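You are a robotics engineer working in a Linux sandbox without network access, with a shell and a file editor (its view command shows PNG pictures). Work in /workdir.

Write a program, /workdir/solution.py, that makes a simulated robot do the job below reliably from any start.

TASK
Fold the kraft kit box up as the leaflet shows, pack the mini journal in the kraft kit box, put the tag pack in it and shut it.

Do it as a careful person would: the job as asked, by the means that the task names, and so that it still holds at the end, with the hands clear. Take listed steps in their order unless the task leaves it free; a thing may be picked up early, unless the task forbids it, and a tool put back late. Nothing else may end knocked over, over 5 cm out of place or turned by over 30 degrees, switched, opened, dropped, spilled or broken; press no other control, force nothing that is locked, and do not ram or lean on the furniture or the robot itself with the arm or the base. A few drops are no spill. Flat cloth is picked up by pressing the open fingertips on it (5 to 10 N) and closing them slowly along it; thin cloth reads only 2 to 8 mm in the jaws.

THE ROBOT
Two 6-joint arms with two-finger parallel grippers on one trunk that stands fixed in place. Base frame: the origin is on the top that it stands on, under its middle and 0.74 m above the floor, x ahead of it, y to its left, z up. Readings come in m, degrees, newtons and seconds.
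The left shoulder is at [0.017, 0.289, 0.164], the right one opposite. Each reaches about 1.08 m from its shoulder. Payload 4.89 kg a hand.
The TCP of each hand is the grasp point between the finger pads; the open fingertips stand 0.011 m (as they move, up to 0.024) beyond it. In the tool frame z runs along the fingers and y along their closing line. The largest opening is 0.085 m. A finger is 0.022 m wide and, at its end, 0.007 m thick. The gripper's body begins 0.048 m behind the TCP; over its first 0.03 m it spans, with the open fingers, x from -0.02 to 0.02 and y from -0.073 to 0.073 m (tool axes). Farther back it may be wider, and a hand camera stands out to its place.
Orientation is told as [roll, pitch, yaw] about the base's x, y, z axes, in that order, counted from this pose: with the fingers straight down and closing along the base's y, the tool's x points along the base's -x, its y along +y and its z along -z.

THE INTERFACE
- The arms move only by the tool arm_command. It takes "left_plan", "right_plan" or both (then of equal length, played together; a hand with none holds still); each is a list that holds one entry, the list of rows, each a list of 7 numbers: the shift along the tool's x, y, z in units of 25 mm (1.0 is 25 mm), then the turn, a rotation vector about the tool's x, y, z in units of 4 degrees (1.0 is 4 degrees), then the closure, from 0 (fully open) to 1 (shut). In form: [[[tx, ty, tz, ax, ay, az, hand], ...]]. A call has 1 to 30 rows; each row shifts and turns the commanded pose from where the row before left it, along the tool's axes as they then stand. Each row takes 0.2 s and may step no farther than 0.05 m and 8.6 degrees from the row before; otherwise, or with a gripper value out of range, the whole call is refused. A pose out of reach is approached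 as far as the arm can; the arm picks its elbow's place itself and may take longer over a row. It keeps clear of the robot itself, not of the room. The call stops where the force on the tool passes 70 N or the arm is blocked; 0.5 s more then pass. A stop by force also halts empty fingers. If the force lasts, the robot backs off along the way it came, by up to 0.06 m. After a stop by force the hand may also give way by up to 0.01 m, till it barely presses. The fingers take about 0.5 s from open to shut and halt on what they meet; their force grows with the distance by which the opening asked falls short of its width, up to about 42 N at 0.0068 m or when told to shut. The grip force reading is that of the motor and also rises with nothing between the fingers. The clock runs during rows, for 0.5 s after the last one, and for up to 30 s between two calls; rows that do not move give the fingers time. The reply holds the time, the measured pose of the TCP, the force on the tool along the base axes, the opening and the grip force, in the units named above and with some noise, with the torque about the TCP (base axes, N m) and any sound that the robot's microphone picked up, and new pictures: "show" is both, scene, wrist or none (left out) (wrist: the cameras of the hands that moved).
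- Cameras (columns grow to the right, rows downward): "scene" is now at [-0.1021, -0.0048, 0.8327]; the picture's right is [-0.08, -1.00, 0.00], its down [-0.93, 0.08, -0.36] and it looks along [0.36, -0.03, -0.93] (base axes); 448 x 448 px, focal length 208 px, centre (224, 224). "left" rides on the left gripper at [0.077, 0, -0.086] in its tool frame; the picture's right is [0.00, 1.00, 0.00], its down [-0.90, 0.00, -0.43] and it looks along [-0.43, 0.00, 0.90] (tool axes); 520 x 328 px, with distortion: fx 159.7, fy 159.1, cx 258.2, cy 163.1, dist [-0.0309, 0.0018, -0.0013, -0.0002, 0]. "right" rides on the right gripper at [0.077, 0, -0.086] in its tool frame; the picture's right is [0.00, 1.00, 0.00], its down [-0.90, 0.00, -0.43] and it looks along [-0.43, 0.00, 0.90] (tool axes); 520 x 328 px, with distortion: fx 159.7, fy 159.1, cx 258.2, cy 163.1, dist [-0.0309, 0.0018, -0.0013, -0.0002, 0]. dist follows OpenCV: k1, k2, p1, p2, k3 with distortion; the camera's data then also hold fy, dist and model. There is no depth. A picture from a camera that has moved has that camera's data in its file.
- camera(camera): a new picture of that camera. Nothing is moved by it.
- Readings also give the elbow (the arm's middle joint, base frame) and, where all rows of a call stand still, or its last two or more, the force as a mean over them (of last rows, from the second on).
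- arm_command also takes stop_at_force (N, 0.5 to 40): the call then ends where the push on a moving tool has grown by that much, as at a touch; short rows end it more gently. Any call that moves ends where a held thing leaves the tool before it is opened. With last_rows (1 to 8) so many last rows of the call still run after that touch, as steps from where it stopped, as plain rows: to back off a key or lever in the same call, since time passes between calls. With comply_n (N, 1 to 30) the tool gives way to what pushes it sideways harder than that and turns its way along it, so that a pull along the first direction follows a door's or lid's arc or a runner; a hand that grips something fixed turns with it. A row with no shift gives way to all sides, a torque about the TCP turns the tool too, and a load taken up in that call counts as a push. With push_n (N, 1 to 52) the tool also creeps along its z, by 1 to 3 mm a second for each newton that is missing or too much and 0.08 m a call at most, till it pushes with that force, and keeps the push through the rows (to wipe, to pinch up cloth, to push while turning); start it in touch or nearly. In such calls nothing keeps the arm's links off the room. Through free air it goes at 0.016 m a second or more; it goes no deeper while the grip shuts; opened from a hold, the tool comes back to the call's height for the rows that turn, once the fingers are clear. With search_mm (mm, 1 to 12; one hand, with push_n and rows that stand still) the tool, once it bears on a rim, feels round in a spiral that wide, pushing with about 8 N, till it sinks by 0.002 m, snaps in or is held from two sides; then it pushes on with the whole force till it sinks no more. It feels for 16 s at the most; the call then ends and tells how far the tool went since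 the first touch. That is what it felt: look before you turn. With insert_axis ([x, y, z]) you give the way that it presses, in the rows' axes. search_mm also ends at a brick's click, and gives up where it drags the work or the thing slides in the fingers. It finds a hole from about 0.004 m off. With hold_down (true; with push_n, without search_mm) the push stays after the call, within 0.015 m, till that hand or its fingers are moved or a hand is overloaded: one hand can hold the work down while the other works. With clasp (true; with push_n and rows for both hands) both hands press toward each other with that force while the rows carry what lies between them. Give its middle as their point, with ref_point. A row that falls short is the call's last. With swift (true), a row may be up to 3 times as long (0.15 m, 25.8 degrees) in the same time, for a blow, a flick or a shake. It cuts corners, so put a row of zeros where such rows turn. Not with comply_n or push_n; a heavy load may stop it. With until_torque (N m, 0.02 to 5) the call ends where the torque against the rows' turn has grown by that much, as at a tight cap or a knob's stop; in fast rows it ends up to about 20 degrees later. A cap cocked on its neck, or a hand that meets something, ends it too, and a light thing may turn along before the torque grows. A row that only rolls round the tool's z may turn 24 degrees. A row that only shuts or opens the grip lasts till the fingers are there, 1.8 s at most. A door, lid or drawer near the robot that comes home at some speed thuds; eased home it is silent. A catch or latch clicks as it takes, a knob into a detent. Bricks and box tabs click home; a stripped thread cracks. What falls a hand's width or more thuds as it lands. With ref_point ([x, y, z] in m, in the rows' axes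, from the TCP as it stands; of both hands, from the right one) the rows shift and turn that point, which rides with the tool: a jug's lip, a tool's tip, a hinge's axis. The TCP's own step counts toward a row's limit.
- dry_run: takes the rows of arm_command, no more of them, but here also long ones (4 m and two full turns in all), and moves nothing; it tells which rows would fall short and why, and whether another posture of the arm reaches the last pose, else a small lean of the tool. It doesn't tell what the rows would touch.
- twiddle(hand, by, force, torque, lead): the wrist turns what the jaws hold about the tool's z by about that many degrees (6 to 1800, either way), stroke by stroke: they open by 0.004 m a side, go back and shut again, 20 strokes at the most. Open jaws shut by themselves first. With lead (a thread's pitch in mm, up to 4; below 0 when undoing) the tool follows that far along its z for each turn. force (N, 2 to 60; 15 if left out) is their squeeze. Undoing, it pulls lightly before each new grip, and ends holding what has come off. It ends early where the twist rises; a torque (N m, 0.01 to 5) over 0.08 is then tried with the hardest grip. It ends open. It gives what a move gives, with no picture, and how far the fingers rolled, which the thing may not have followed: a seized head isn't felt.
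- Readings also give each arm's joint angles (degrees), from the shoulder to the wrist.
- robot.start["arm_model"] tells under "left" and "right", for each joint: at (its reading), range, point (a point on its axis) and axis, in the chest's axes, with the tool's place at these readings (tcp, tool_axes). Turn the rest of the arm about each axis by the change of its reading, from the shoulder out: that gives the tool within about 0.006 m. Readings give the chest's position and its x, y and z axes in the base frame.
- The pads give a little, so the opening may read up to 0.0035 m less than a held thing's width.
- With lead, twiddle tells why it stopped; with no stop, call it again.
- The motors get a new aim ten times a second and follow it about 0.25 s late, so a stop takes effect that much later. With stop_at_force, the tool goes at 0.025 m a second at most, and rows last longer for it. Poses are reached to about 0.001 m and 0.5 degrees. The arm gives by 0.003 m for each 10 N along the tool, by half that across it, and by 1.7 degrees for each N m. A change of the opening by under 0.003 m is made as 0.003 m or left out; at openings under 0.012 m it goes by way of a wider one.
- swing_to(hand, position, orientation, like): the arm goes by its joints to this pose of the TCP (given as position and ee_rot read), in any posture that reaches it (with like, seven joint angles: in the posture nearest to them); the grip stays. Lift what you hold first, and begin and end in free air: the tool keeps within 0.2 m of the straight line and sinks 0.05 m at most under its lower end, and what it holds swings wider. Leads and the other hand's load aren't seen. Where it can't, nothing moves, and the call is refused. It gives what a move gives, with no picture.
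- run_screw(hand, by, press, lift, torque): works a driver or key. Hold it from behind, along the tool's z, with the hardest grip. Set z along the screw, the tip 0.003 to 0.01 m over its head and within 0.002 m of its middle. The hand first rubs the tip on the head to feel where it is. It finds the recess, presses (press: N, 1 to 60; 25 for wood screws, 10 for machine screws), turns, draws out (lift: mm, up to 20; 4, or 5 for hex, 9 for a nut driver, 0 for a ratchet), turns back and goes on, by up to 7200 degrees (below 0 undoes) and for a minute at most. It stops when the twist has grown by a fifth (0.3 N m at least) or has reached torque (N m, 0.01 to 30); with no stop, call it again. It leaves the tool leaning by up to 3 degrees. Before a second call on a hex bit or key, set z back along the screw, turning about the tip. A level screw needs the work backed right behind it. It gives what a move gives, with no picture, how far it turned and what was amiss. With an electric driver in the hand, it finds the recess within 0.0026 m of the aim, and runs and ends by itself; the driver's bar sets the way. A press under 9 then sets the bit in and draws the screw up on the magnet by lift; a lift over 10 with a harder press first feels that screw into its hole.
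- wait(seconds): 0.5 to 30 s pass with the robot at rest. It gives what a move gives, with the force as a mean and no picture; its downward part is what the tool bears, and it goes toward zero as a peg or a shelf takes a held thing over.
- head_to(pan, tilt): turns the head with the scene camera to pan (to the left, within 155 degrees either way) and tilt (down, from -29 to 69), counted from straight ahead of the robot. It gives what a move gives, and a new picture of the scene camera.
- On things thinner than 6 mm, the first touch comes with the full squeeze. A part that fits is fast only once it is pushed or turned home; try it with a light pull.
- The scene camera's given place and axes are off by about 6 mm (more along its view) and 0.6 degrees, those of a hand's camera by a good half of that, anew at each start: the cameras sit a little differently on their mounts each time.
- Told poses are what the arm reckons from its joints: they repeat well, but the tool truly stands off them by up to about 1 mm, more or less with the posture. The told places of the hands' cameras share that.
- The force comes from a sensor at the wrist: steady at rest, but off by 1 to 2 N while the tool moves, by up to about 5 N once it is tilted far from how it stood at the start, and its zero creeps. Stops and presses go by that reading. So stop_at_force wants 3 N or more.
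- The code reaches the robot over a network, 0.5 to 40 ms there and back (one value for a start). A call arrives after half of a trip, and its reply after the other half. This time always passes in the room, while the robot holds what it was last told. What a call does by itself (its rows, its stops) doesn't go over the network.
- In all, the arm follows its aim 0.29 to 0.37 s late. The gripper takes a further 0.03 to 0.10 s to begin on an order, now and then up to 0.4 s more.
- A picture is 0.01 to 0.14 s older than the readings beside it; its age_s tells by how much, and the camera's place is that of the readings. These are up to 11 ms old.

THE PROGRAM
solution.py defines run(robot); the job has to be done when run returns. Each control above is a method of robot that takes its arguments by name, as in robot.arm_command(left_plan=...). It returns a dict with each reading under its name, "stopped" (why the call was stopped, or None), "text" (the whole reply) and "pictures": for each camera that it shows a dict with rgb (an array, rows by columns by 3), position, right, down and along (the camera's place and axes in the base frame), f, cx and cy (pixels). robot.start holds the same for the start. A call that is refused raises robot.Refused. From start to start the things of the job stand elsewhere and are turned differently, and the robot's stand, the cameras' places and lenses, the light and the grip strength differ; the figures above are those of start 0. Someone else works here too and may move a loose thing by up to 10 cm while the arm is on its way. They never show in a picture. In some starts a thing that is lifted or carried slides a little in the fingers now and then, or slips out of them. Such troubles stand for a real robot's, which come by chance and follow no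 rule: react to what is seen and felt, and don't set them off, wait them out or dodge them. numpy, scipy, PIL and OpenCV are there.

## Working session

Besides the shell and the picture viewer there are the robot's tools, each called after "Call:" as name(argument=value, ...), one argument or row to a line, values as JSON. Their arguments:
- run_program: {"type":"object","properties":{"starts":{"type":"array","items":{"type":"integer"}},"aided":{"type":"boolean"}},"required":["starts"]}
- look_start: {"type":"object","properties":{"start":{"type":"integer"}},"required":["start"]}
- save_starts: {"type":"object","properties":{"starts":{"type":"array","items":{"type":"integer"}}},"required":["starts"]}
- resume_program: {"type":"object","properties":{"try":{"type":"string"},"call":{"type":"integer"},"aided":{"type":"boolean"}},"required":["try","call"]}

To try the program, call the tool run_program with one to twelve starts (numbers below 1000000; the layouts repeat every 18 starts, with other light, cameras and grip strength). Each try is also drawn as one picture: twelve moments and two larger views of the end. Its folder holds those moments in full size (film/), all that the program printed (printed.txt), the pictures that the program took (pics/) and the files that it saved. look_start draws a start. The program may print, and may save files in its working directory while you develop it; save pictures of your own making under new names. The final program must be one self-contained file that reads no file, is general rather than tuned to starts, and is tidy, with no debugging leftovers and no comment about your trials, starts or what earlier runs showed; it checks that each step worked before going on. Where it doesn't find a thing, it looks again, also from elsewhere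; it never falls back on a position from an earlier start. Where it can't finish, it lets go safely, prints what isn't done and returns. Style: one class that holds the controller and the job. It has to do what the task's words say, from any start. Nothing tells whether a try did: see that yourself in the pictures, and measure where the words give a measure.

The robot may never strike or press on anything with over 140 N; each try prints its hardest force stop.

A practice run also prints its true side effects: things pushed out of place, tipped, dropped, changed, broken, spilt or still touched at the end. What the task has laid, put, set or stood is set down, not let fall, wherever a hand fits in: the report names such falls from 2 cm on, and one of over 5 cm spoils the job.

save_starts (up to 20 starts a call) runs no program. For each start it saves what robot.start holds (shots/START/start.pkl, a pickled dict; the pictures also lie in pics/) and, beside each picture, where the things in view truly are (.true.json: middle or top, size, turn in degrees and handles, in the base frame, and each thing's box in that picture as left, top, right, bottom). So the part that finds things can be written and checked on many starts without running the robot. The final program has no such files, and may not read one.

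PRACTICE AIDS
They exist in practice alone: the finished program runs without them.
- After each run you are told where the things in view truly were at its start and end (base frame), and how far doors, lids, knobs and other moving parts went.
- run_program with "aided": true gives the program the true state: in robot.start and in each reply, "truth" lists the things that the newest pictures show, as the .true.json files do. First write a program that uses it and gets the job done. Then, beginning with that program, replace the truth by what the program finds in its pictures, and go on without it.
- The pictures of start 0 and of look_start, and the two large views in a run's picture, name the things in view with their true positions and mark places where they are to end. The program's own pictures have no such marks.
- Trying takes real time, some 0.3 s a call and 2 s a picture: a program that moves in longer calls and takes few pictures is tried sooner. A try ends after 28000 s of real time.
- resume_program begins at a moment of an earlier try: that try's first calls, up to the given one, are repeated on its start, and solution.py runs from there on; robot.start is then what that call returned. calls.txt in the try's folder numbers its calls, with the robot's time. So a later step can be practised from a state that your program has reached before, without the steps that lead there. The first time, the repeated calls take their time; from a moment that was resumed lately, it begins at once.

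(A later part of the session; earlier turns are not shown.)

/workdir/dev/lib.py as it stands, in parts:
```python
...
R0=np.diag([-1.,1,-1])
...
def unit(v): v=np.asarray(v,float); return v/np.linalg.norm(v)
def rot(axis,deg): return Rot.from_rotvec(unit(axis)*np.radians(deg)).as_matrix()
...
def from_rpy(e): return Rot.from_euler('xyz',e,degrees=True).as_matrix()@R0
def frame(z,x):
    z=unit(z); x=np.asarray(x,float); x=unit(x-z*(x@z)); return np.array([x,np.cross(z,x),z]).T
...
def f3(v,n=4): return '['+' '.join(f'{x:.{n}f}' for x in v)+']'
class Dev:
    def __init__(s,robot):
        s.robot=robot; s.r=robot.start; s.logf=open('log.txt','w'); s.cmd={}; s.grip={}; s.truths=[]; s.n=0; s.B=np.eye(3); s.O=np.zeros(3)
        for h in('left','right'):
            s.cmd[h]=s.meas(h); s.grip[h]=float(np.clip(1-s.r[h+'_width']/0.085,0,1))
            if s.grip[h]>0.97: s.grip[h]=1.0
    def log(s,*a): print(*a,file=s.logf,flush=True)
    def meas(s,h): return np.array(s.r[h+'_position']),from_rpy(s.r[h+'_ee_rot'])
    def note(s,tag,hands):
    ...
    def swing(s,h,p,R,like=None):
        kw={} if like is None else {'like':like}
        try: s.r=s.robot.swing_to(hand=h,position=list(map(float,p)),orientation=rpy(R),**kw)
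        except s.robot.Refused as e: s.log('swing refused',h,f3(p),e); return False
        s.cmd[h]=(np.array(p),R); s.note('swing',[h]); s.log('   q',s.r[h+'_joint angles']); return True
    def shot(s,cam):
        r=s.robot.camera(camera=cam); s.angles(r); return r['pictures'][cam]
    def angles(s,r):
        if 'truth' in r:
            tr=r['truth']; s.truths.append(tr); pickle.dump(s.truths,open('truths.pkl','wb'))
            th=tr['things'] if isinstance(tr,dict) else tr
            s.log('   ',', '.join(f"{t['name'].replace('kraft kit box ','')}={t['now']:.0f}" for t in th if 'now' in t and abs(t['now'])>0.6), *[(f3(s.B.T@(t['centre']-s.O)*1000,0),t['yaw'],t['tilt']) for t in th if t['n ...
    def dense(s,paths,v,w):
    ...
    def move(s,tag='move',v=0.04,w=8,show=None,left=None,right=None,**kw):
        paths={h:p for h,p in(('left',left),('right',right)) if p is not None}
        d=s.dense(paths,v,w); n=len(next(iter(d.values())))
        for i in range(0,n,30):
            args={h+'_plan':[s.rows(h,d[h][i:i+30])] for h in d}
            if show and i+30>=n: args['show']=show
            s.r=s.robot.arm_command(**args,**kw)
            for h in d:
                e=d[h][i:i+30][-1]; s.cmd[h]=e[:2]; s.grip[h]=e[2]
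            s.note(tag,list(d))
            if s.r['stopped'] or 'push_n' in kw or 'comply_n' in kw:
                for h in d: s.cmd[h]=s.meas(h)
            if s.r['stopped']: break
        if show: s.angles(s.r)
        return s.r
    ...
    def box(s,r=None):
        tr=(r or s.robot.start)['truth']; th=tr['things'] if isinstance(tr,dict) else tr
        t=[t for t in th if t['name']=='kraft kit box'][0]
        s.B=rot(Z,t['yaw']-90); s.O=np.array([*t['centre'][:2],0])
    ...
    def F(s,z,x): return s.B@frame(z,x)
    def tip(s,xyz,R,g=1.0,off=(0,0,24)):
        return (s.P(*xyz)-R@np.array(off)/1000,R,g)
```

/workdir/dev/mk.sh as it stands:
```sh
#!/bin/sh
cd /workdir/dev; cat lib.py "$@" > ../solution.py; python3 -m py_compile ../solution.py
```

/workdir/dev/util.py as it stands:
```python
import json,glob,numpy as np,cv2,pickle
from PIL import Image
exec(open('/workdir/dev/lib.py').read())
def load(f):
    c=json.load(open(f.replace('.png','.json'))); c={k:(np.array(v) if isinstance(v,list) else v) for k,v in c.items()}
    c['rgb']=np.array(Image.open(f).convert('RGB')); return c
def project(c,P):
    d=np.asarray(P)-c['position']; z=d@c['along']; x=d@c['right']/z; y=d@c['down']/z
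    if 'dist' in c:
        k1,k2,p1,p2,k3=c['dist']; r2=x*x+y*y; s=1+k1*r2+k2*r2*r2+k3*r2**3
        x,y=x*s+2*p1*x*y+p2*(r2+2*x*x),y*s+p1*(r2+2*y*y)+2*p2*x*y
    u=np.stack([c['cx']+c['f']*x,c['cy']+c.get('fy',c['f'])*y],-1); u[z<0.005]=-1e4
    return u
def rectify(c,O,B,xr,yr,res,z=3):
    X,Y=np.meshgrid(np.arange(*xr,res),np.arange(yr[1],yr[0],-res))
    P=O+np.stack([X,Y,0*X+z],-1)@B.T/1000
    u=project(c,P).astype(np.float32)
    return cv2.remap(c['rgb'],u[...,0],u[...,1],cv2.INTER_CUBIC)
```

```bash
cd /workdir/dev; python3 - <<'EOF'
s=open('lib.py').read()
s=s.replace("class Dev:",'''def ik(h,p,R,flip=False):
    """joint angles (as read) and the arm's points"""
    M=np.diag([1,1 if h=='left' else -1,1.]); p=M@p; z=M@R[:,2]; x=M@R[:,0]
    W=p-0.242*z; b=np.array([.06,.42,.164]); dv=W-b; rr=np.hypot(*dv[:2])
    if rr<.135: return None
    ph=np.arctan2(dv[1],dv[0])+np.arcsin(.134/rr); er=np.array([np.cos(ph),np.sin(ph),0]); el=np.cross(Z,er)
    a6=unit(np.cross(z,el))*(-1 if flip else 1); w1=W-.1*a6-b; r,hz=w1@er,w1[2]
    c=(r*r+hz*hz-.425**2-.392**2)/(2*.425*.392)
    if abs(c)>1: return None
    q4=np.arccos(c); q2=np.arctan2(r,hz)-np.arctan2(.392*np.sin(q4),.425+.392*c)
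    q5=(np.degrees(q2+q4+np.arctan2(a6[2],a6@er))+66)%360-66
    q6=np.degrees(np.arctan2(np.cross(-el,z)@a6,-el@z))
    q7=np.degrees(np.arctan2(np.cross(-a6,x)@-z,-a6@x))
    return [float(v) for v in (-np.degrees(ph),np.degrees(q2),0,np.degrees(q4),q5,q6,q7)]
class Dev:''')
s=s.replace("kw={} if like is None else {'like':like}","kw={'like':like or ik(h,np.array(p),R)}")
s=s.replace("s.note('swing',[h]); s.log('   q',s.r[h+'_joint angles']); return True","s.note('swing'+f3(s.r[h+'_joint angles'],0),[h]); return True")
s=s.replace("""            if s.r['stopped'] or 'push_n' in kw""","""            if 'out of reach' in s.r['text']: raise RuntimeError('short')
            if s.r['stopped'] or 'push_n' in kw""")
s=s.replace("""            s.log('   ',', '""","""            s.ang={t['name'].replace('kraft kit box ',''):t['now'] for t in th if 'now' in t}
            s.log('   ',', '""")
open('lib.py','w').write(s)
EOF
cat > t.py <<'EOF'
from util import *
print(ik('left',np.array([0.5488, 0.1173, 0.2829]),R0),[18.3, 9.6, 0.0, 88.9, 98.6, 90.0, 18.3])
print(ik('right',np.array([0.3558, -0.671, 0.3241]),R0),[-60.5, -17.5, 0.0, 108.0, 90.4, 90.0, -60.5])
print(ik('left',np.array([0.4912, -0.0349, 0.1631]),from_rpy([0,-29.5,11.9])),[43.2, 19.2, 0.0, 105.4, 142.5, 113.8, 51.3])
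B=rot(Z,12);R=B@frame([0,-.5,-.866],[0,1,0]);print(ik('left',np.array([.195,.011,0])+B@[0,.05,.06]-.024*R[:,2],R,True),[34.6, 1.1, 0.0, 130.5, -25.5, -69.9, 140.6])
R=B@frame([0,0,-1],[0,-1,0]);print(ik('right',np.array([.195,.011,0])+B@[0,-.145,.06]-.024*R[:,2],R),[36.8, -12.9, 0.0, 142.9, 130.0, 90.3, -65.2])
EOF
python3 t.py
cat > e3.py <<'EOF'
def spring(d,T):
    d.move('off',right=[T(-135,25),T(-135,1)],show='wrist')
    for y in (-100,-90):
        d.move(f'push{y}',right=[T(-130,1),T(-115,1),T(y,6),T(y,6),T(y,6)],v=0.01,show='wrist')
        d.move('off',right=[T(-130,6)],show='wrist')
    for y in (-80,-65):
        d.move(f'push{y}',right=[T(-120,8),T(-92,18),T(y,18),T(y,18),T(y,18)],v=0.01,show='wrist')
        d.move('off',right=[T(-130,18)],show='wrist')
    d.robot.wait(seconds=6); d.shot('right'); d.shot('left')
def A(d):
    RL=d.F([0,0,-1],[0,1,0]); RR=d.F([0,0,-1],[0,-1,0])
    d.swing('left',*d.tip((0,50,60),RL)[:2]); d.swing('right',*d.tip((0,-145,60),RR)[:2])
    d.move(left=[d.tip((0,50,24),RL)]*3+[d.tip((0,50,6),RL)],right=[d.tip((0,-145,24),RR)]*3+[d.tip((0,-145,6),RR)])
    d.move('hold',left=[d.tip((0,50,-4),RL)],v=0.004)
    d.move('table',right=[d.tip((0,-145,-5),RR)],stop_at_force=3,v=0.002)
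    z0=(d.meas('right')[0][2]-.024)*1000; d.log('z0',z0)
    T=lambda y,z:d.tip((0,y-11,z+z0),RR)
    for zz,push in ((-0.4,2),(-0.4,3.5),(0.6,3.5)):
        d.move('in',right=[T(-134,5),T(-134,zz),T(-128,zz)]+[T(-125.5+push,zz)]*4)
        for a in (3,8,20):
            d.move(f'arc{a}',right=[T(-86.5-(39-push)*np.cos(np.radians(a)),zz+36*np.sin(np.radians(a)))]*3,v=0.003,show='wrist')
        if d.ang.get('left side',0)>5:
            a=45;d.move(f'arc{a}',right=[T(-86.5-(39-push)*np.cos(np.radians(a)),zz+34*np.sin(np.radians(a)))]*3,v=0.003,show='wrist')
            return spring(d,T)
def Bx(d):
    RL=d.F([0,0,-1],[0,1,0])
    d.swing('left',*d.tip((0,0,60),RL)[:2])
    d.move(left=[d.tip((0,0,24),RL)]*3+[d.tip((0,0,6),RL)])
    d.move('hold',left=[d.tip((0,0,1.5),RL)]*4,v=0.004)
    d.O=np.array([0.305,0.0,0]); d.B=np.eye(3);  RL=d.F([0,0,-1],[0,1,0])
    d.move('drag',left=[d.tip((0,0,1.5),RL)]*3,v=0.01,w=3,show='wrist')
    tr=d.r['truth']; d.box(d.r)
    d.move('hold',left=[d.tip((-20,40,10),RL),d.tip((-20,40,-2),RL)],v=0.01)
    RR=d.F([-.5,.3,-.8],[0,-1,0])
    RR=d.F([-.707,0,-.707],[0,-1,0])
    T=lambda x,z:d.tip((x,-30,z),RR)
    d.swing('right',*T(200,50)[:2])
    d.move('under',right=[T(200,50)]*3+[T(190,-25),T(135,-25)],show='wrist')
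    for x,z in((135,10),(110,25),(90,25)):
        d.move(f'push',right=[T(x,z)]*3,v=0.01,show='wrist')
    d.move('off',right=[T(170,-10)],v=0.01,show='wrist')
    for x,z in((78,25),(60,25)):
        d.move(f'push',right=[T(130,10),T(100,25)]+[T(x,z)]*3,v=0.01,show='wrist')
        d.move('off',right=[T(150,10)],v=0.01,show='wrist')
    d.robot.wait(seconds=6); d.shot('right')
def run(robot):
    d=Dev(robot); d.box()
    if d.O[0]<0.2: A(d)
    else: Bx(d)
EOF
./mk.sh e3.py
```

```text
[18.290939031144372, 9.675151470950007, 0.0, 88.84165236914987, 98.5168038400999, 90.0, 18.290939031144372] [18.3, 9.6, 0.0, 88.9, 98.6, 90.0, 18.3]
[-60.52314842569598, -17.517385866355312, 0.0, 107.98378241994457, 90.46639655358928, 90.0, -60.52314842569598] [-60.5, -17.5, 0.0, 108.0, 90.4, 90.0, -60.5]
[43.21703202572224, 19.18718567773627, 0.0, 105.38717969103571, 142.5042144270564, 113.82508487816753, 51.304754623001834] [43.2, 19.2, 0.0, 105.4, 142.5, 113.8, 51.3]
[34.67209087957159, 1.2461666397642652, 0.0, 130.26713820056324, -25.70432865513675, -69.93451416684294, 140.75489248080186] [34.6, 1.1, 0.0, 130.5, -25.5, -69.9, 140.6]
[36.54076155173988, -12.951638395250257, 0.0, 142.9926890837439, 130.04105068849364, 90.0, -65.45923844826011] [36.8, -12.9, 0.0, 142.9, 130.0, 90.3, -65.2]
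```

```bash
cd /workdir/dev; python3 - <<'EOF'
s=open('e3.py').read()
a=s.index("    d.move(left=[d.tip((0,0,24),RL)]*3+"); b=s.index("    RR=d.F([-.5,.3")
s=s[:a]+"""    O=lambda z:d.tip((0,0,z),d.F([0,0,-1],[0,1,0]),0.0,(0,0,11))
    d.move(left=[O(10)])
    d.move('hold',left=[O(1.5)]*4,v=0.004)
    d.O=np.array([0.315,0.0,0]); d.B=np.eye(3);  RL=d.F([0,0,-1],[0,1,0])
    d.move('drag',left=[O(1.5)]*3,v=0.01,w=3,show='wrist')
    d.move(left=[O(40),d.tip((-20,40,30),RL),d.tip((-20,40,30),RL),d.tip((-20,40,30),RL)])
    d.box(d.r if 'truth' in d.r else {'truth':d.truths[-1]})
    d.move('hold',left=[d.tip((-20,40,10),RL),d.tip((-20,40,-2),RL)],v=0.01)
"""+s[b:]
s=s.replace("d.box(d.r if 'truth' in d.r else {'truth':d.truths[-1]})","d.box({'truth':d.truths[-1]})")
open('e3.py','w').write(s)
EOF
./mk.sh e3.py
```

```text
(no output)
```

Call:
run_program(
  starts=[2,7],
  aided=true,
)

```text
start 2: the program ran to its end; ended at 27 s after 17 calls; force stops 0; side effects: kit box is still touched; picture: runs/007_start2/film.png
truly, at the start (base frame, m): kraft kit box middle [0.195, 0.011, 0.002], turned 102.0 degrees; mini journal middle [0.194, -0.279, 0.009], turned 28.0 degrees; kraft kit box inside top [0.194, 0.011, 0.003], turned 102.0 degrees; tag pack middle [0.209, 0.187, 0.008], turned -54.0 degrees; kraft kit box inner wall middle [0.326, 0.04, 0.002], turned to 0.0 degrees (shut 90.0, open 0.0); kraft kit box wall top middle [0.305, 0.035, 0.002], turned to -0.0 degrees (shut 90.0, open 0.0); kraft kit box front wall middle [0.282, 0.03, 0.002], turned to -0.0 degrees (shut 90.0, open 0.0); kraft kit box right front ear middle [0.261, 0.134, 0.002], turned to 0.0 degrees (shut 90.0, open 0.0)
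truly, at the end (base frame, m): kraft kit box middle [0.195, 0.014, 0.002], turned 103.0 degrees; mini journal middle [0.194, -0.279, 0.009], turned 28.0 degrees; kraft kit box inside top [0.194, 0.014, 0.003], turned 103.0 degrees; tag pack middle [0.209, 0.187, 0.008], turned -54.0 degrees; kraft kit box left side middle [0.219, -0.089, 0.002], turned to 0.1 degrees (shut 90.0, open 0.0); kraft kit box right side middle [0.171, 0.118, 0.002], turned to 0.1 degrees (shut 90.0, open 0.0); kraft kit box left back ear middle [0.133, -0.108, 0.002], turned to 0.0 degrees (shut 90.0, open 0.0); kraft kit box front wall middle [0.282, 0.034, 0.002], turned to 0.0 degrees (shut 90.0, open 0.0); kraft kit box back wall middle [0.109, -0.005, 0.002], turned to 0.0 degrees (shut 90.0, open 0.0); kraft kit box left front ear middle [0.306, -0.069, 0.002], turned to 0.0 degrees (shut 90.0, open 0.0); kraft kit box right back ear middle [0.086, 0.098, 0.002], turned to 0.1 degrees (shut 90.0, open 0.0); kraft kit box right front ear middle [0.259, 0.138, 0.002], turned to 0.0 degrees (shut 90.0, open 0.0); kraft kit box wall top middle [0.304, 0.039, 0.002], turned to -0.0 degrees (shut 90.0, open 0.0); kraft kit box inner wall middle [0.326, 0.044, 0.002], turned to -0.0 degrees (shut 90.0, open 0.0); kraft kit box left lid wing middle [0.046, -0.119, 0.002], turned to -0.0 degrees (shut 90.0, open 0.0); kraft kit box lid middle [0.027, -0.024, 0.002], turned to 0.0 degrees (shut 90.0, open 0.0)
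truly, parts that move: kraft kit box inner wall turns from 90 (shut) to 0 (open) degrees: 0 at the start, 0 to 0 on the way, -0 at the end; kraft kit box wall top turns from 90 (shut) to 0 (open) degrees: -0 at the start, -0 to -0 on the way, -0 at the end; kraft kit box front wall turns from 90 (shut) to 0 (open) degrees: -0 at the start, -0 to -0 on the way, 0 at the end; kraft kit box right front ear turns from 90 (shut) to 0 (open) degrees: 0 at the start, 0 to 0 on the way, 0 at the end; kraft kit box right side turns from 90 (shut) to 0 (open) degrees: 0 at the start, 0 to 0.1 on the way, 0.1 at the end; kraft kit box back wall turns from 90 (shut) to 0 (open) degrees: -0 at the start, -0 to 0.1 on the way, 0 at the end; kraft kit box right back ear turns from 90 (shut) to 0 (open) degrees: 0 at the start, 0 to 0.1 on the way, 0.1 at the end; kraft kit box left side turns from 90 (shut) to 0 (open) degrees: 0 at the start, 0 to 0.1 on the way, 0.1 at the end

start 7: the program ran to its end; ended at 42 s after 18 calls; force stops 0; side effects: kit box is still touched; picture: runs/007_start7/film.png
truly, at the start (base frame, m): kraft kit box middle [0.22, 0.011, 0.002], turned 118.0 degrees; mini journal middle [0.211, -0.243, 0.009], turned 47.0 degrees; kraft kit box inside top [0.218, 0.01, 0.003], turned 118.0 degrees; tag pack middle [0.138, 0.236, 0.008], turned 101.0 degrees; kraft kit box inner wall middle [0.338, 0.073, 0.002], turned to 0.0 degrees (shut 90.0, open 0.0); kraft kit box left front ear middle [0.349, -0.041, 0.002], turned to 0.0 degrees (shut 90.0, open 0.0); kraft kit box wall top middle [0.319, 0.063, 0.002], turned to -0.0 degrees (shut 90.0, open 0.0); kraft kit box right front ear middle [0.25, 0.147, 0.002], turned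 to 0.0 degrees (shut 90.0, open 0.0); kraft kit box left side middle [0.269, -0.083, 0.002], turned to 0.0 degrees (shut 90.0, open 0.0); kraft kit box front wall middle [0.298, 0.052, 0.002], turned to -0.0 degrees (shut 90.0, open 0.0)
truly, at the end (base frame, m): kraft kit box middle [0.259, 0.003, 0.002], turned 108.0 degrees; mini journal middle [0.211, -0.243, 0.009], turned 47.0 degrees; kraft kit box inside top [0.257, 0.002, 0.003], turned 108.0 degrees; tag pack middle [0.138, 0.236, 0.008], turned 101.0 degrees; kraft kit box inner wall middle [0.362, 0.037, 0.053], turned to -9.6 degrees (shut 90.0, open 0.0); kraft kit box right side middle [0.226, 0.104, 0.002], turned to 0.1 degrees (shut 90.0, open 0.0); kraft kit box wall top middle [0.348, 0.032, 0.036], turned to 1.4 degrees (shut 90.0, open 0.0); kraft kit box back wall middle [0.174, -0.024, 0.002], turned to 0.1 degrees (shut 90.0, open 0.0); kraft kit box front wall middle [0.335, 0.028, 0.018], turned to 54.8 degrees (shut 90.0, open 0.0); kraft kit box right back ear middle [0.142, 0.076, 0.002], turned to 0.1 degrees (shut 90.0, open 0.0); kraft kit box left front ear middle [0.377, -0.07, 0.002], turned to 0.1 degrees (shut 90.0, open 0.0); kraft kit box right front ear middle [0.312, 0.132, 0.002], turned to 0.0 degrees (shut 90.0, open 0.0); kraft kit box left side middle [0.292, -0.098, 0.002], turned to 0.1 degrees (shut 90.0, open 0.0); kraft kit box lid middle [0.095, -0.05, 0.002], turned to -0.1 degrees (shut 90.0, open 0.0); kraft kit box left back ear middle [0.208, -0.125, 0.002], turned to 0.1 degrees (shut 90.0, open 0.0); kraft kit box right lid wing middle [0.063, 0.041, 0.002], turned to 0.0 degrees (shut 90.0, open 0.0)
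truly, parts that move: kraft kit box inner wall turns from 90 (shut) to 0 (open) degrees: 0 at the start, -9.8 to 7.2 on the way, -9.6 at the end; kraft kit box left front ear turns from 90 (shut) to 0 (open) degrees: 0 at the start, 0 to 0.1 on the way, 0.1 at the end; kraft kit box wall top turns from 90 (shut) to 0 (open) degrees: -0 at the start, -4.3 to 8.4 on the way, 1.4 at the end; kraft kit box right front ear turns from 90 (shut) to 0 (open) degrees: 0 at the start, 0 to 0 on the way, 0 at the end; kraft kit box left side turns from 90 (shut) to 0 (open) degrees: 0 at the start, 0 to 0.1 on the way, 0.1 at the end; kraft kit box front wall turns from 90 (shut) to 0 (open) degrees: -0 at the start, -0 to 111.1 on the way, 54.8 at the end; kraft kit box back wall turns from 90 (shut) to 0 (open) degrees: -0 at the start, -0 to 0.1 on the way, 0.1 at the end; kraft kit box right side turns from 90 (shut) to 0 (open) degrees: 0 at the start, 0 to 0.1 on the way, 0.1 at the end
```

```bash
cd /workdir; for f in runs/007*/log.txt; do echo $f; cut -c1-170 $f; done
```

```text
runs/007_start2/log.txt
swing[50 -5 0 137 132 90 -28] 2s | L p[-0.3 50.1 59.9] F[-0.0 -0.1 0.1] w85.2
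swing[37 -13 0 143 130 90 -65] 4s | R p[-0.1 -145.1 60.5] F[0.7 0.6 -0.1] w85.2
move 5s | L p[-0.3 50.3 5.8] F[0.4 0.2 -0.4] | R p[0.2 -145.2 5.8] F[0.2 0.3 -0.2]
hold 6s | L p[0.1 50.0 2.6] e[0.1 -0.0 6.6] F[-2.1 4.9 17.7]
table 8s | R p[0.4 -144.8 0.1] e[0.4 0.2 5.1] F[0.6 0.3 0.2] STOP in row 6 (right hand): F changed by as much a
z0 0.0999999999999994
in 10s | R p[-0.2 -134.8 -0.2] F[-1.0 -1.5 3.7]
arc3 11s | R p[-0.2 -134.9 0.7] F[0.2 -0.2 -0.5]
     ('[1 2 2]', 103.0, 0)
arc8 13s | R p[-0.3 -134.8 4.0] F[0.3 0.2 -0.3]
     ('[1 2 2]', 103.0, 0)
arc20 14s | R p[-0.4 -131.9 11.7] F[0.3 0.0 -0.5]
     ('[1 2 2]', 103.0, 0)
in 16s | R p[-0.7 -133.4 -0.1] F[0.7 -1.4 0.9]
arc3 18s | R p[-0.5 -133.7 0.9] F[0.2 -0.4 -0.1]
     ('[1 3 2]', 103.0, 0)
arc8 19s | R p[-0.1 -132.5 4.0] F[0.3 0.0 -0.5]
     ('[1 3 2]', 103.0, 0)
arc20 21s | R p[-0.7 -131.3 11.2] F[0.0 0.1 -0.6]
     ('[1 3 2]', 103.0, 0)
in 23s | R p[-0.1 -133.2 0.4] F[0.1 -0.2 -0.5]
arc3 24s | R p[-0.2 -133.2 2.3] F[0.2 0.0 -0.5]
     ('[1 3 2]', 103.0, 0)
arc8 25s | R p[-0.3 -133.4 5.5] F[0.1 0.0 -0.6]
     ('[1 3 2]', 103.0, 0)
arc20 27s | R p[-0.4 -131.1 12.7] F[0.3 0.0 -0.3]
     ('[1 3 2]', 103.0, 0)
runs/007_start7/log.txt
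swing[51 4 0 128 132 90 -11] 2s | L p[0.3 0.4 60.2] F[0.3 -0.4 -0.1] w85.2
move 3s | L p[0.0 -0.1 -2.8] F[0.3 0.1 0.1] w85.2
hold 5s | L p[0.3 -0.1 -10.2] e[0.3 -0.1 1.3] F[0.0 0.6 3.3] w85.2
drag 8s | L p[-0.2 0.8 -10.4] e[-0.1 0.8 1.1] F[-1.3 0.3 3.7] w85.6
     ('[-54 4 2]', 109.0, 0)
move 9s | L p[-20.3 40.2 30.0] F[0.1 0.3 -0.2]
hold 12s | L p[-19.8 39.8 2.8] e[0.2 -0.2 4.8] F[-1.3 3.0 14.6]
swing[32 50 0 59 65 81 -81] 14s | R p[200.5 -30.0 50.3] F[-1.5 -1.1 -3.0] w85.2
under 17s | R p[137.1 -30.5 -24.9] e[2.1 -0.5 0.1] F[6.0 -2.0 -2.3]
    inner wall=3, wall top=3, front wall=5 ('[0 0 2]', 109.0, 0)
push 19s | R p[135.1 -30.3 9.5] F[-0.6 -0.4 -4.4]
    inner wall=7, wall top=8, front wall=19 ('[0 0 2]', 109.0, 0)
push 20s | R p[110.5 -30.1 24.8] F[1.8 -0.5 -4.0]
    inner wall=5, wall top=7, front wall=41 ('[-2 -0 2]', 108.0, 0)
push 22s | R p[92.4 -30.0 27.6] e[2.4 0.0 2.5] F[4.8 -0.4 2.4]
    inner wall=2, wall top=4, front wall=60 ('[-2 -0 2]', 108.0, 0)
off 24s | R p[169.1 -29.9 -10.4] F[-1.6 -0.7 -3.1]
    inner wall=1, wall top=1, front wall=28 ('[-2 -0 2]', 108.0, 0)
push 28s | R p[81.2 -29.5 31.8] e[3.3 0.5 6.7] F[8.3 -0.2 14.4]
    inner wall=-6, wall top=-4, front wall=76 ('[-2 -0 2]', 108.0, 0)
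off 30s | R p[149.1 -30.4 10.2] F[-1.7 -0.8 -3.0]
    inner wall=1, wall top=1, front wall=36 ('[-2 -0 2]', 108.0, 0)
push 33s | R p[59.6 -29.8 25.7] F[1.4 0.5 4.5]
    wall top=2, front wall=111, inner wall=-10 ('[-2 -0 2]', 108.0, 0)
off 36s | R p[148.7 -29.9 10.2] e[-1.3 0.1 0.2] F[-1.8 -0.7 -2.5]
    inner wall=-10, wall top=1, front wall=55 ('[-2 -0 2]', 108.0, 0)
    inner wall=-10, wall top=1, front wall=55 ('[-2 -0 2]', 108.0, 0)
```

```bash
cd /workdir/dev; cat > e4.py <<'EOF'
def A(d):
    RL=d.F([0,0,-1],[0,1,0]); RR=d.F([0,0,-1],[0,-1,0])
    d.swing('left',*d.tip((0,145,60),RL)[:2]); d.swing('right',*d.tip((0,-145,60),RR)[:2])
    def both(tag,pts,**kw):
        d.move(tag,left=[d.tip((0,y+11,z),RL) for y,z in pts],right=[d.tip((0,-y-11,z),RR) for y,z in pts],**kw)
    both('down',[(134,24)]*3+[(134,4),(134,0),(128,0),(128,0)])
    both('in',[(124,0)]*4,v=0.002)
    both('in',[(122.5,0)]*4,v=0.002,show='wrist')
    for a in (5,15,30):
        both(f'arc{a}',[(86.5+36*np.cos(np.radians(a)),34*np.sin(np.radians(a)))]*3,v=0.002,show='wrist')
    both('on',[(100,22)]*3,v=0.004,show='wrist')
    both('on',[(88,25)]*3,v=0.004,show='wrist')
    both('off',[(125,25)]*3,v=0.01,show='wrist')
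    both('on',[(88,25)]*30,v=0.01)
    both('off',[(125,25)]*3,v=0.01,show='wrist')
    both('on',[(88,25),(66,22),(66,22),(66,22)],v=0.005,show='wrist')
    both('off',[(125,25)]*3,v=0.01,show='wrist')
    both('on',[(88,25),(66,22),(57,15),(55,8),(55,8),(55,8)],v=0.005,show='wrist')
    both('on',[(55,4)]*3,v=0.005,show='wrist')
    both('off',[(66,22),(88,28),(120,28)],v=0.01,show='wrist')
    d.robot.wait(seconds=5); d.shot('left')
def Bx(d):
    RL=d.F([0,0,-1],[0,1,0]); RR=d.F([0,0,-1],[0,-1,0])
    d.swing('left',*d.tip((0,50,60),RL)[:2]); d.swing('right',*d.tip((0,-145,60),RR)[:2])
    d.move(left=[d.tip((0,50,24),RL)]*3+[d.tip((0,50,6),RL)],right=[d.tip((0,-145,24),RR)]*3+[d.tip((0,-145,6),RR)])
    for z in (1,-4):
        d.move('hold',left=[d.tip((0,50,z),RL)]*3,v=0.004)
        d.move('drag',left=[d.tip((0,70,z),RL)],v=0.002,show='wrist')
        d.move('drag',left=[d.tip((0,50,z),RL)],v=0.002,show='wrist')
    d.box({'truth':d.truths[-1]}); RR=d.F([0,0,-1],[0,-1,0])
    d.move('hold',left=[(d.cmd['left'][0]-Z*.003,RL)]*3,v=0.004)
    T=lambda y,z:d.tip((0,y-11,z),RR)
    def mv(tag,pts,**kw): d.move(tag,right=[T(*p) for p in pts],left=[d.cmd['left']]*len(pts),**kw)
    mv('in',[(-134,5),(-134,0.2),(-128,0.2)])
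    for y in (-123,-120): mv('in',[(y,0.2)]*3,v=0.002,show='wrist')
    for y,z in ((-118,2),(-115,6),(-110,12)): mv('in',[(y,z)]*3,v=0.001,show='wrist')
def run(robot):
    d=Dev(robot); d.box()
    if d.O[1]<0.03: A(d)
    else: Bx(d)
EOF
./mk.sh e4.py
```

```text
(no output)
```

Call:
run_program(
  starts=[7,12],
  aided=true,
)

```text
start 7: the program ran to its end; ended at 50 s after 21 calls; force stops 0; side effects: none; picture: runs/008_start7/film.png
truly, at the start (base frame, m): kraft kit box middle [0.22, 0.011, 0.002], turned 118.0 degrees; mini journal middle [0.211, -0.243, 0.009], turned 47.0 degrees; kraft kit box inside top [0.218, 0.01, 0.003], turned 118.0 degrees; tag pack middle [0.138, 0.236, 0.008], turned 101.0 degrees; kraft kit box inner wall middle [0.338, 0.073, 0.002], turned to 0.0 degrees (shut 90.0, open 0.0); kraft kit box left front ear middle [0.349, -0.041, 0.002], turned to 0.0 degrees (shut 90.0, open 0.0); kraft kit box wall top middle [0.319, 0.063, 0.002], turned to -0.0 degrees (shut 90.0, open 0.0); kraft kit box right front ear middle [0.25, 0.147, 0.002], turned to 0.0 degrees (shut 90.0, open 0.0); kraft kit box left side middle [0.269, -0.083, 0.002], turned to 0.0 degrees (shut 90.0, open 0.0); kraft kit box front wall middle [0.298, 0.052, 0.002], turned to -0.0 degrees (shut 90.0, open 0.0)
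truly, at the end (base frame, m): kraft kit box middle [0.219, 0.01, 0.002], turned 117.0 degrees; mini journal middle [0.211, -0.243, 0.009], turned 47.0 degrees; kraft kit box inside top [0.217, 0.01, 0.003], turned 117.0 degrees; tag pack middle [0.138, 0.236, 0.008], turned 101.0 degrees; kraft kit box left side middle [0.259, -0.069, 0.021], turned to 83.4 degrees (shut 90.0, open 0.0); kraft kit box right side middle [0.178, 0.089, 0.021], turned to 84.1 degrees (shut 90.0, open 0.0); kraft kit box right back ear middle [0.098, 0.055, 0.02], turned to -17.1 degrees (shut 90.0, open 0.0); kraft kit box left front ear middle [0.341, -0.033, 0.02], turned to -14.0 degrees (shut 90.0, open 0.0); kraft kit box right front ear middle [0.254, 0.136, 0.02], turned to -16.9 degrees (shut 90.0, open 0.0); kraft kit box left back ear middle [0.184, -0.113, 0.02], turned to -14.2 degrees (shut 90.0, open 0.0); kraft kit box front wall middle [0.298, 0.051, 0.002], turned to 0.0 degrees (shut 90.0, open 0.0); kraft kit box back wall middle [0.14, -0.03, 0.002], turned to 0.0 degrees (shut 90.0, open 0.0); kraft kit box wall top middle [0.318, 0.061, 0.002], turned to -0.0 degrees (shut 90.0, open 0.0); kraft kit box right lid wing middle [0.019, 0.017, 0.002], turned to 0.0 degrees (shut 90.0, open 0.0); kraft kit box left lid wing middle [0.107, -0.155, 0.002], turned to 0.3 degrees (shut 90.0, open 0.0); kraft kit box inner wall middle [0.338, 0.072, 0.002], turned to -0.0 degrees (shut 90.0, open 0.0)
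truly, parts that move: kraft kit box inner wall turns from 90 (shut) to 0 (open) degrees: 0 at the start, 0 to 0 on the way, -0 at the end; kraft kit box left front ear turns from 90 (shut) to 0 (open) degrees: 0 at the start, -31.3 to 0 on the way, -14 at the end; kraft kit box wall top turns from 90 (shut) to 0 (open) degrees: -0 at the start, -0 to -0 on the way, -0 at the end; kraft kit box right front ear turns from 90 (shut) to 0 (open) degrees: 0 at the start, -35.5 to 0 on the way, -16.9 at the end; kraft kit box left side turns from 90 (shut) to 0 (open) degrees: 0 at the start, 0 to 151.2 on the way, 83.4 at the end; kraft kit box front wall turns from 90 (shut) to 0 (open) degrees: -0 at the start, -0 to 0.1 on the way, 0 at the end; kraft kit box right side turns from 90 (shut) to 0 (open) degrees: 0 at the start, 0 to 152.8 on the way, 84.1 at the end; kraft kit box right back ear turns from 90 (shut) to 0 (open) degrees: 0 at the start, -35.9 to 0 on the way, -17.1 at the end

start 12: the program ran to its end; ended at 32 s after 16 calls; force stops 0; side effects: kit box is still touched; kit box left side is still touched; picture: runs/008_start12/film.png
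truly, at the start (base frame, m): kraft kit box middle [0.22, 0.061, 0.002], turned 54.0 degrees; mini journal middle [0.111, -0.19, 0.009], turned 143.0 degrees; kraft kit box inside top [0.218, 0.062, 0.003], turned 54.0 degrees; tag pack middle [0.21, 0.351, 0.008], turned -75.0 degrees; pink t-shirt middle [0.162, 0.775, 0.023], its own corners (two of the hem, then the upper outer ends) [[0.107, 0.823, 0.035], [0.258, 0.825, 0.002], [0.176, 0.679, 0.001], [0.088, 0.806, 0.027]], the middle of its top edge [0.096, 0.82, 0.002], 25% lying open; kraft kit box inner wall middle [0.329, -0.017, 0.002], turned to 0.0 degrees (shut 90.0, open 0.0); kraft kit box wall top middle [0.31, -0.004, 0.002], turned to -0.0 degrees (shut 90.0, open 0.0); kraft kit box right front ear middle [0.354, 0.095, 0.002], turned to -0.0 degrees (shut 90.0, open 0.0); kraft kit box front wall middle [0.292, 0.01, 0.002], turned to -0.0 degrees (shut 90.0, open 0.0); kraft kit box left front ear middle [0.231, -0.077, 0.002], turned to 0.0 degrees (shut 90.0, open 0.0); kraft kit box right side middle [0.281, 0.148, 0.002], turned to 0.0 degrees (shut 90.0, open 0.0)
truly, at the end (base frame, m): kraft kit box middle [0.228, 0.063, 0.002], turned 55.0 degrees; mini journal middle [0.111, -0.19, 0.009], turned 143.0 degrees; kraft kit box inside top [0.226, 0.064, 0.003], turned 55.0 degrees; tag pack middle [0.21, 0.351, 0.008], turned -75.0 degrees; kraft kit box left side middle [0.167, -0.023, 0.006], turned to 14.4 degrees (shut 90.0, open 0.0); kraft kit box right side middle [0.289, 0.15, 0.002], turned to 0.2 degrees (shut 90.0, open 0.0); kraft kit box left back ear middle [0.095, 0.029, 0.006], turned to 0.2 degrees (shut 90.0, open 0.0); kraft kit box left front ear middle [0.24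, -0.075, 0.006], turned to 0.0 degrees (shut 90.0, open 0.0); kraft kit box back wall middle [0.155, 0.115, 0.002], turned to 0.1 degrees (shut 90.0, open 0.0); kraft kit box front wall middle [0.3, 0.012, 0.002], turned to 0.0 degrees (shut 90.0, open 0.0); kraft kit box right back ear middle [0.217, 0.201, 0.002], turned to 0.2 degrees (shut 90.0, open 0.0); kraft kit box right front ear middle [0.362, 0.097, 0.002], turned to 0.0 degrees (shut 90.0, open 0.0); kraft kit box wall top middle [0.319, -0.001, 0.002], turned to -0.0 degrees (shut 90.0, open 0.0); kraft kit box inner wall middle [0.337, -0.014, 0.002], turned to -0.0 degrees (shut 90.0, open 0.0); kraft kit box lid middle [0.087, 0.163, 0.002], turned to -0.1 degrees (shut 90.0, open 0.0); kraft kit box right lid wing middle [0.141, 0.243, 0.002], turned to 0.0 degrees (shut 90.0, open 0.0)
truly, parts that move: kraft kit box inner wall turns from 90 (shut) to 0 (open) degrees: 0 at the start, 0 to 0 on the way, -0 at the end; kraft kit box wall top turns from 90 (shut) to 0 (open) degrees: -0 at the start, -0 to -0 on the way, -0 at the end; kraft kit box right front ear turns from 90 (shut) to 0 (open) degrees: -0 at the start, -0 to -0 on the way, 0 at the end; kraft kit box front wall turns from 90 (shut) to 0 (open) degrees: -0 at the start, -0 to -0 on the way, 0 at the end; kraft kit box left front ear turns from 90 (shut) to 0 (open) degrees: 0 at the start, 0 to 0 on the way, 0 at the end; kraft kit box right side turns from 90 (shut) to 0 (open) degrees: 0 at the start, 0 to 0.2 on the way, 0.2 at the end; kraft kit box back wall turns from 90 (shut) to 0 (open) degrees: -0 at the start, -0 to 0.1 on the way, 0.1 at the end; kraft kit box right back ear turns from 90 (shut) to 0 (open) degrees: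 0 at the start, 0 to 0.2 on the way, 0.2 at the end
```

```bash
cd /workdir; for f in runs/008*/log.txt; do echo $f; cut -c1-190 $f; done
```

```text
runs/008_start12/log.txt
swing[38 -6 0 138 132 90 -88] 3s | L p[-0.2 49.5 59.4] F[0.2 -0.5 0.4] w85.1
swing[57 -6 0 138 132 90 3] 5s | R p[-0.2 -145.6 60.0] F[0.8 0.4 -0.4] w85.1
move 7s | L p[0.2 50.1 5.8] F[0.0 0.3 1.5] | R p[0.1 -145.3 6.1] F[0.4 0.0 0.5]
hold 8s | L p[0.4 50.2 2.7] e[0.4 0.2 1.7] F[-1.4 0.9 6.5]
drag 11s | L p[-0.1 68.9 2.7] e[-0.2 -1.0 1.7] F[-1.1 -2.5 7.8]
     ('[0 11 2]', 55.0, 0)
drag 14s | L p[-0.1 50.4 2.7] e[-0.2 0.4 1.7] F[-0.7 3.2 7.3]
     ('[1 -0 2]', 55.0, 0)
hold 15s | L p[-0.1 50.4 2.5] e[-0.1 0.5 6.5] F[-4.0 2.0 18.7]
drag 18s | L p[1.0 66.8 2.5] e[0.9 -3.0 6.5] F[-1.7 -9.2 22.6]
     ('[4 14 2]', 55.0, 0)
drag 20s | L p[1.3 52.5 2.4] e[1.2 2.3 6.4] F[-0.6 9.2 20.9]
     ('[5 2 2]', 55.0, 0)
hold 22s | L p[-2.4 50.2 2.4] e[1.3 2.0 9.4] F[-1.9 10.8 26.9]
in 23s | L p[-2.3 50.1 2.4] e[1.3 2.0 9.4] F[-2.1 10.4 26.9] | R p[0.2 -138.8 0.1] F[0.5 -0.4 -0.2]
in 24s | L p[-2.3 50.0 2.4] e[1.4 1.9 9.4] F[-1.8 10.0 26.9] | R p[0.2 -136.9 0.3] e[0.2 -2.7 0.1] F[0.6 -9.9 1.9]
     ('[0 0 2]', 55.0, 0)
in 26s | L p[-2.3 50.0 2.4] e[1.4 1.9 9.4] F[-1.9 10.1 26.9] | R p[0.2 -136.8 0.4] e[0.2 -5.4 0.2] a0.9 F[0.5 -18.1 4.6]
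     ('[0 0 2]', 55.0, 0)
in 28s | L p[-2.3 50.4 2.4] e[1.4 2.2 9.4] F[-1.7 11.1 27.0] | R p[0.1 -136.3 0.3] e[-0.0 -6.8 -1.7] a1.2 F[2.3 -23.3 3.4]
     ('[0 0 2]', 55.0, 0)
in 30s | L p[-2.3 51.5 2.3] e[1.4 3.2 9.3] a0.8 F[-2.1 14.1 27.3] | R p[-0.1 -135.0 3.3] e[-0.2 -8.3 -2.7] a1.6 F[1.6 -25.0 -0.8]
    left side=4 ('[0 1 2]', 55.0, 0)
in 32s | L p[-1.6 52.0 2.5] e[2.0 3.8 9.5] a0.8 F[-0.4 15.3 26.8] | R p[-0.2 -130.6 10.4] e[-0.3 -8.8 -1.6] a1.7 F[0.2 -27.2 0.5]
    left side=14 ('[1 4 2]', 55.0, 0)
runs/008_start7/log.txt
swing[45 -21 0 148 127 90 -17] 2s | L p[0.4 145.2 60.1] F[0.3 -0.4 -0.1] w85.2
swing[32 -5 0 137 132 90 -85] 4s | R p[-0.2 -145.1 59.5] F[-0.2 -0.7 0.2] w85.2
down 6s | L p[0.3 139.2 0.1] F[0.6 -0.2 -0.1] | R p[0.4 -139.1 -0.1] F[-0.3 -0.5 0.3]
in 8s | L p[-0.1 136.4 0.1] e[-0.0 1.3 0.1] F[1.0 5.3 1.6] | R p[-0.2 -136.0 0.1] F[-0.1 -5.0 0.5]
in 10s | L p[-0.2 136.3 0.1] e[-0.1 2.7 0.1] F[0.3 8.0 2.5] | R p[-0.3 -135.9 0.1] e[-0.4 -2.2 0.1] F[0.1 -8.0 0.6]
     ('[-1 0 2]', 118.0, 0)
arc5 11s | L p[-0.2 136.5 2.0] e[-0.1 2.8 -1.0] a0.8 F[0.1 9.6 -0.4] | R p[-0.3 -135.9 2.4] e[-0.3 -2.3 -0.6] F[-0.1 -9.9 -0.2]
     ('[-1 0 4]', 118.0, 0)
arc15 13s | L p[-0.3 136.6 7.3] e[-0.2 4.0 -1.5] a0.9 F[0.1 12.5 -0.6] | R p[0.2 -135.7 8.2] e[0.2 -3.1 -0.6] a0.8 F[-0.2 -13.0 -0.4]
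     ('[-1 0 9]', 118.0, 0)
arc30 15s | L p[-0.4 136.0 14.3] e[-0.3 6.6 -2.7] a1.6 F[0.2 22.4 -0.7] | R p[0.2 -134.8 16.2] e[0.2 -5.5 -0.8] a1.3 F[-0.1 -22.7 -0.5]
    right side=10, left side=10 ('[-1 0 10]', 118.0, 1)
on 17s | L p[-0.6 117.4 33.5] e[-0.5 6.1 11.5] a0.8 F[-1.9 36.1 40.6] | R p[0.7 -118.0 33.5] e[0.7 -6.6 11.5] a0.9 F[-8.1 -28.5 34.1]
    right side=59, left side=59 ('[0 0 1]', 118.0, 0)
on 19s | L p[0.1 100.0 23.7] e[0.1 0.9 -1.3] F[0.0 3.5 0.1] | R p[1.0 -99.4 39.3] e[0.9 -0.7 14.3] F[-7.9 -6.8 40.5]
    right side=88, left side=88 ('[0 0 2]', 118.0, 0)
off 21s | L p[0.0 135.9 24.5] F[0.3 -0.1 -0.1] | R p[-0.0 -136.4 24.7] F[0.0 0.2 -0.2]
    right side=43, left side=40 ('[-1 3 2]', 117.0, 0)
on 27s | L p[-0.5 99.7 25.1] F[0.0 3.5 0.9] | R p[-0.3 -99.3 25.3] F[0.3 -3.6 1.1]
on 28s | L p[-0.5 99.7 25.1] F[0.0 3.5 0.9] | R p[-0.3 -99.3 25.3] F[0.2 -3.5 1.1]
off 30s | L p[-0.2 136.2 24.8] F[-0.1 -0.4 -0.1] | R p[0.3 -136.0 25.0] F[0.1 0.1 -0.2]
    right side=51, left side=50 ('[-1 0 2]', 117.0, 0)
on 34s | L p[0.1 78.1 22.2] F[-0.0 5.1 1.8] | R p[0.3 -78.4 22.3] e[0.3 -1.3 0.3] F[-1.0 -5.5 1.8]
    right side=135, left side=135, right back ear=-1, right front ear=-1 ('[-2 0 2]', 117.0, 0)
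off 36s | L p[0.1 136.1 24.5] F[0.1 -0.1 -0.2] | R p[-0.1 -135.9 25.2] F[-0.4 -0.3 0.1]
    right side=70, left side=69, right back ear=-1, right front ear=-1 ('[-1 0 2]', 117.0, 0)
on 41s | L p[-0.1 74.5 16.9] e[-0.2 8.0 8.9] a1.2 F[1.1 36.2 35.4] | R p[0.3 -74.4 17.6] e[0.3 -7.9 9.6] a1.3 F[-4.7 -32.5 29.2]
    right side=148, left side=146, left front ear=-18, right back ear=-21, right front ear=-21, left back ear=-18 ('[-1 0 1]', 117.0, 0)
on 42s | L p[0.1 73.2 14.7] e[0.1 6.8 10.7] a0.9 F[-0.7 32.8 38.8] | R p[0.2 -73.3 15.6] e[0.2 -6.9 11.6] a1.0 F[-7.7 -29.5 35.5]
    right side=153, left side=151, right back ear=-36, left front ear=-31, right front ear=-36, left back ear=-32 ('[-1 0 1]', 117.0, 0)
off 45s | L p[-0.3 131.3 28.2] F[0.3 -0.1 -0.4] | R p[-0.3 -131.2 27.6] F[-0.2 -0.4 -0.1]
    left side=83, right side=84, left front ear=-14, right back ear=-17, right front ear=-17, left back ear=-14 ('[-1 -0 2]', 117.0, 0)
    left side=83, right side=84, right back ear=-17, left front ear=-14, right front ear=-17, left back ear=-14 ('[-1 -0 2]', 117.0, 0)
```

Call:
save_starts(
  starts=[25,43,61,79],
)

```text
shots/25: start.pkl, pics/000_scene.true.json, pics/000_right.true.json, pics/000_left.true.json
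shots/43: start.pkl, pics/000_scene.true.json, pics/000_right.true.json, pics/000_left.true.json
shots/61: start.pkl, pics/000_scene.true.json, pics/000_right.true.json, pics/000_left.true.json
shots/79: start.pkl, pics/000_scene.true.json, pics/000_right.true.json, pics/000_left.true.json
```

```bash
cd /workdir/dev; python3 -c "
import pickle,json
for i in (7,25,43,61,79):
    s=pickle.load(open(f'../shots/{i}/start.pkl','rb')); t=json.load(open(f'../shots/{i}/pics/000_scene.true.json'))
    print(i,s['pictures']['left']['f'],s['pictures']['right']['f'],s['pictures']['scene']['f'],s['left_position'],[(x['centre'],x['yaw'],x['size']) for x in t['things'] if x['name'] in('kraft kit box','tag pack')])
"
```

```text
7 159.7 159.7 182.4 [0.5057, 0.2436, 0.3248] [([0.22, 0.011, 0.002], 118.0, [0.173, 0.138, 0.003]), ([0.138, 0.236, 0.008], 101.0, [0.05, 0.085, 0.016])]
25 159.7 159.7 188.2 [0.6182, 0.2111, 0.2874] [([0.22, 0.011, 0.002], 118.0, [0.173, 0.138, 0.003]), ([0.138, 0.236, 0.008], 101.0, [0.05, 0.085, 0.016])]
43 159.7 159.7 177.8 [0.5287, 0.1878, 0.3312] [([0.22, 0.011, 0.002], 118.0, [0.173, 0.138, 0.003]), ([0.138, 0.236, 0.008], 101.0, [0.05, 0.085, 0.016])]
61 159.7 159.7 219.6 [0.5891, 0.2053, 0.255] [([0.22, 0.011, 0.002], 118.0, [0.173, 0.138, 0.003]), ([0.138, 0.236, 0.008], 101.0, [0.05, 0.085, 0.016])]
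79 159.7 159.7 174.9 [0.5621, 0.2978, 0.3116] [([0.22, 0.011, 0.002], 118.0, [0.173, 0.138, 0.003]), ([0.138, 0.236, 0.008], 101.0, [0.05, 0.085, 0.016])]
```

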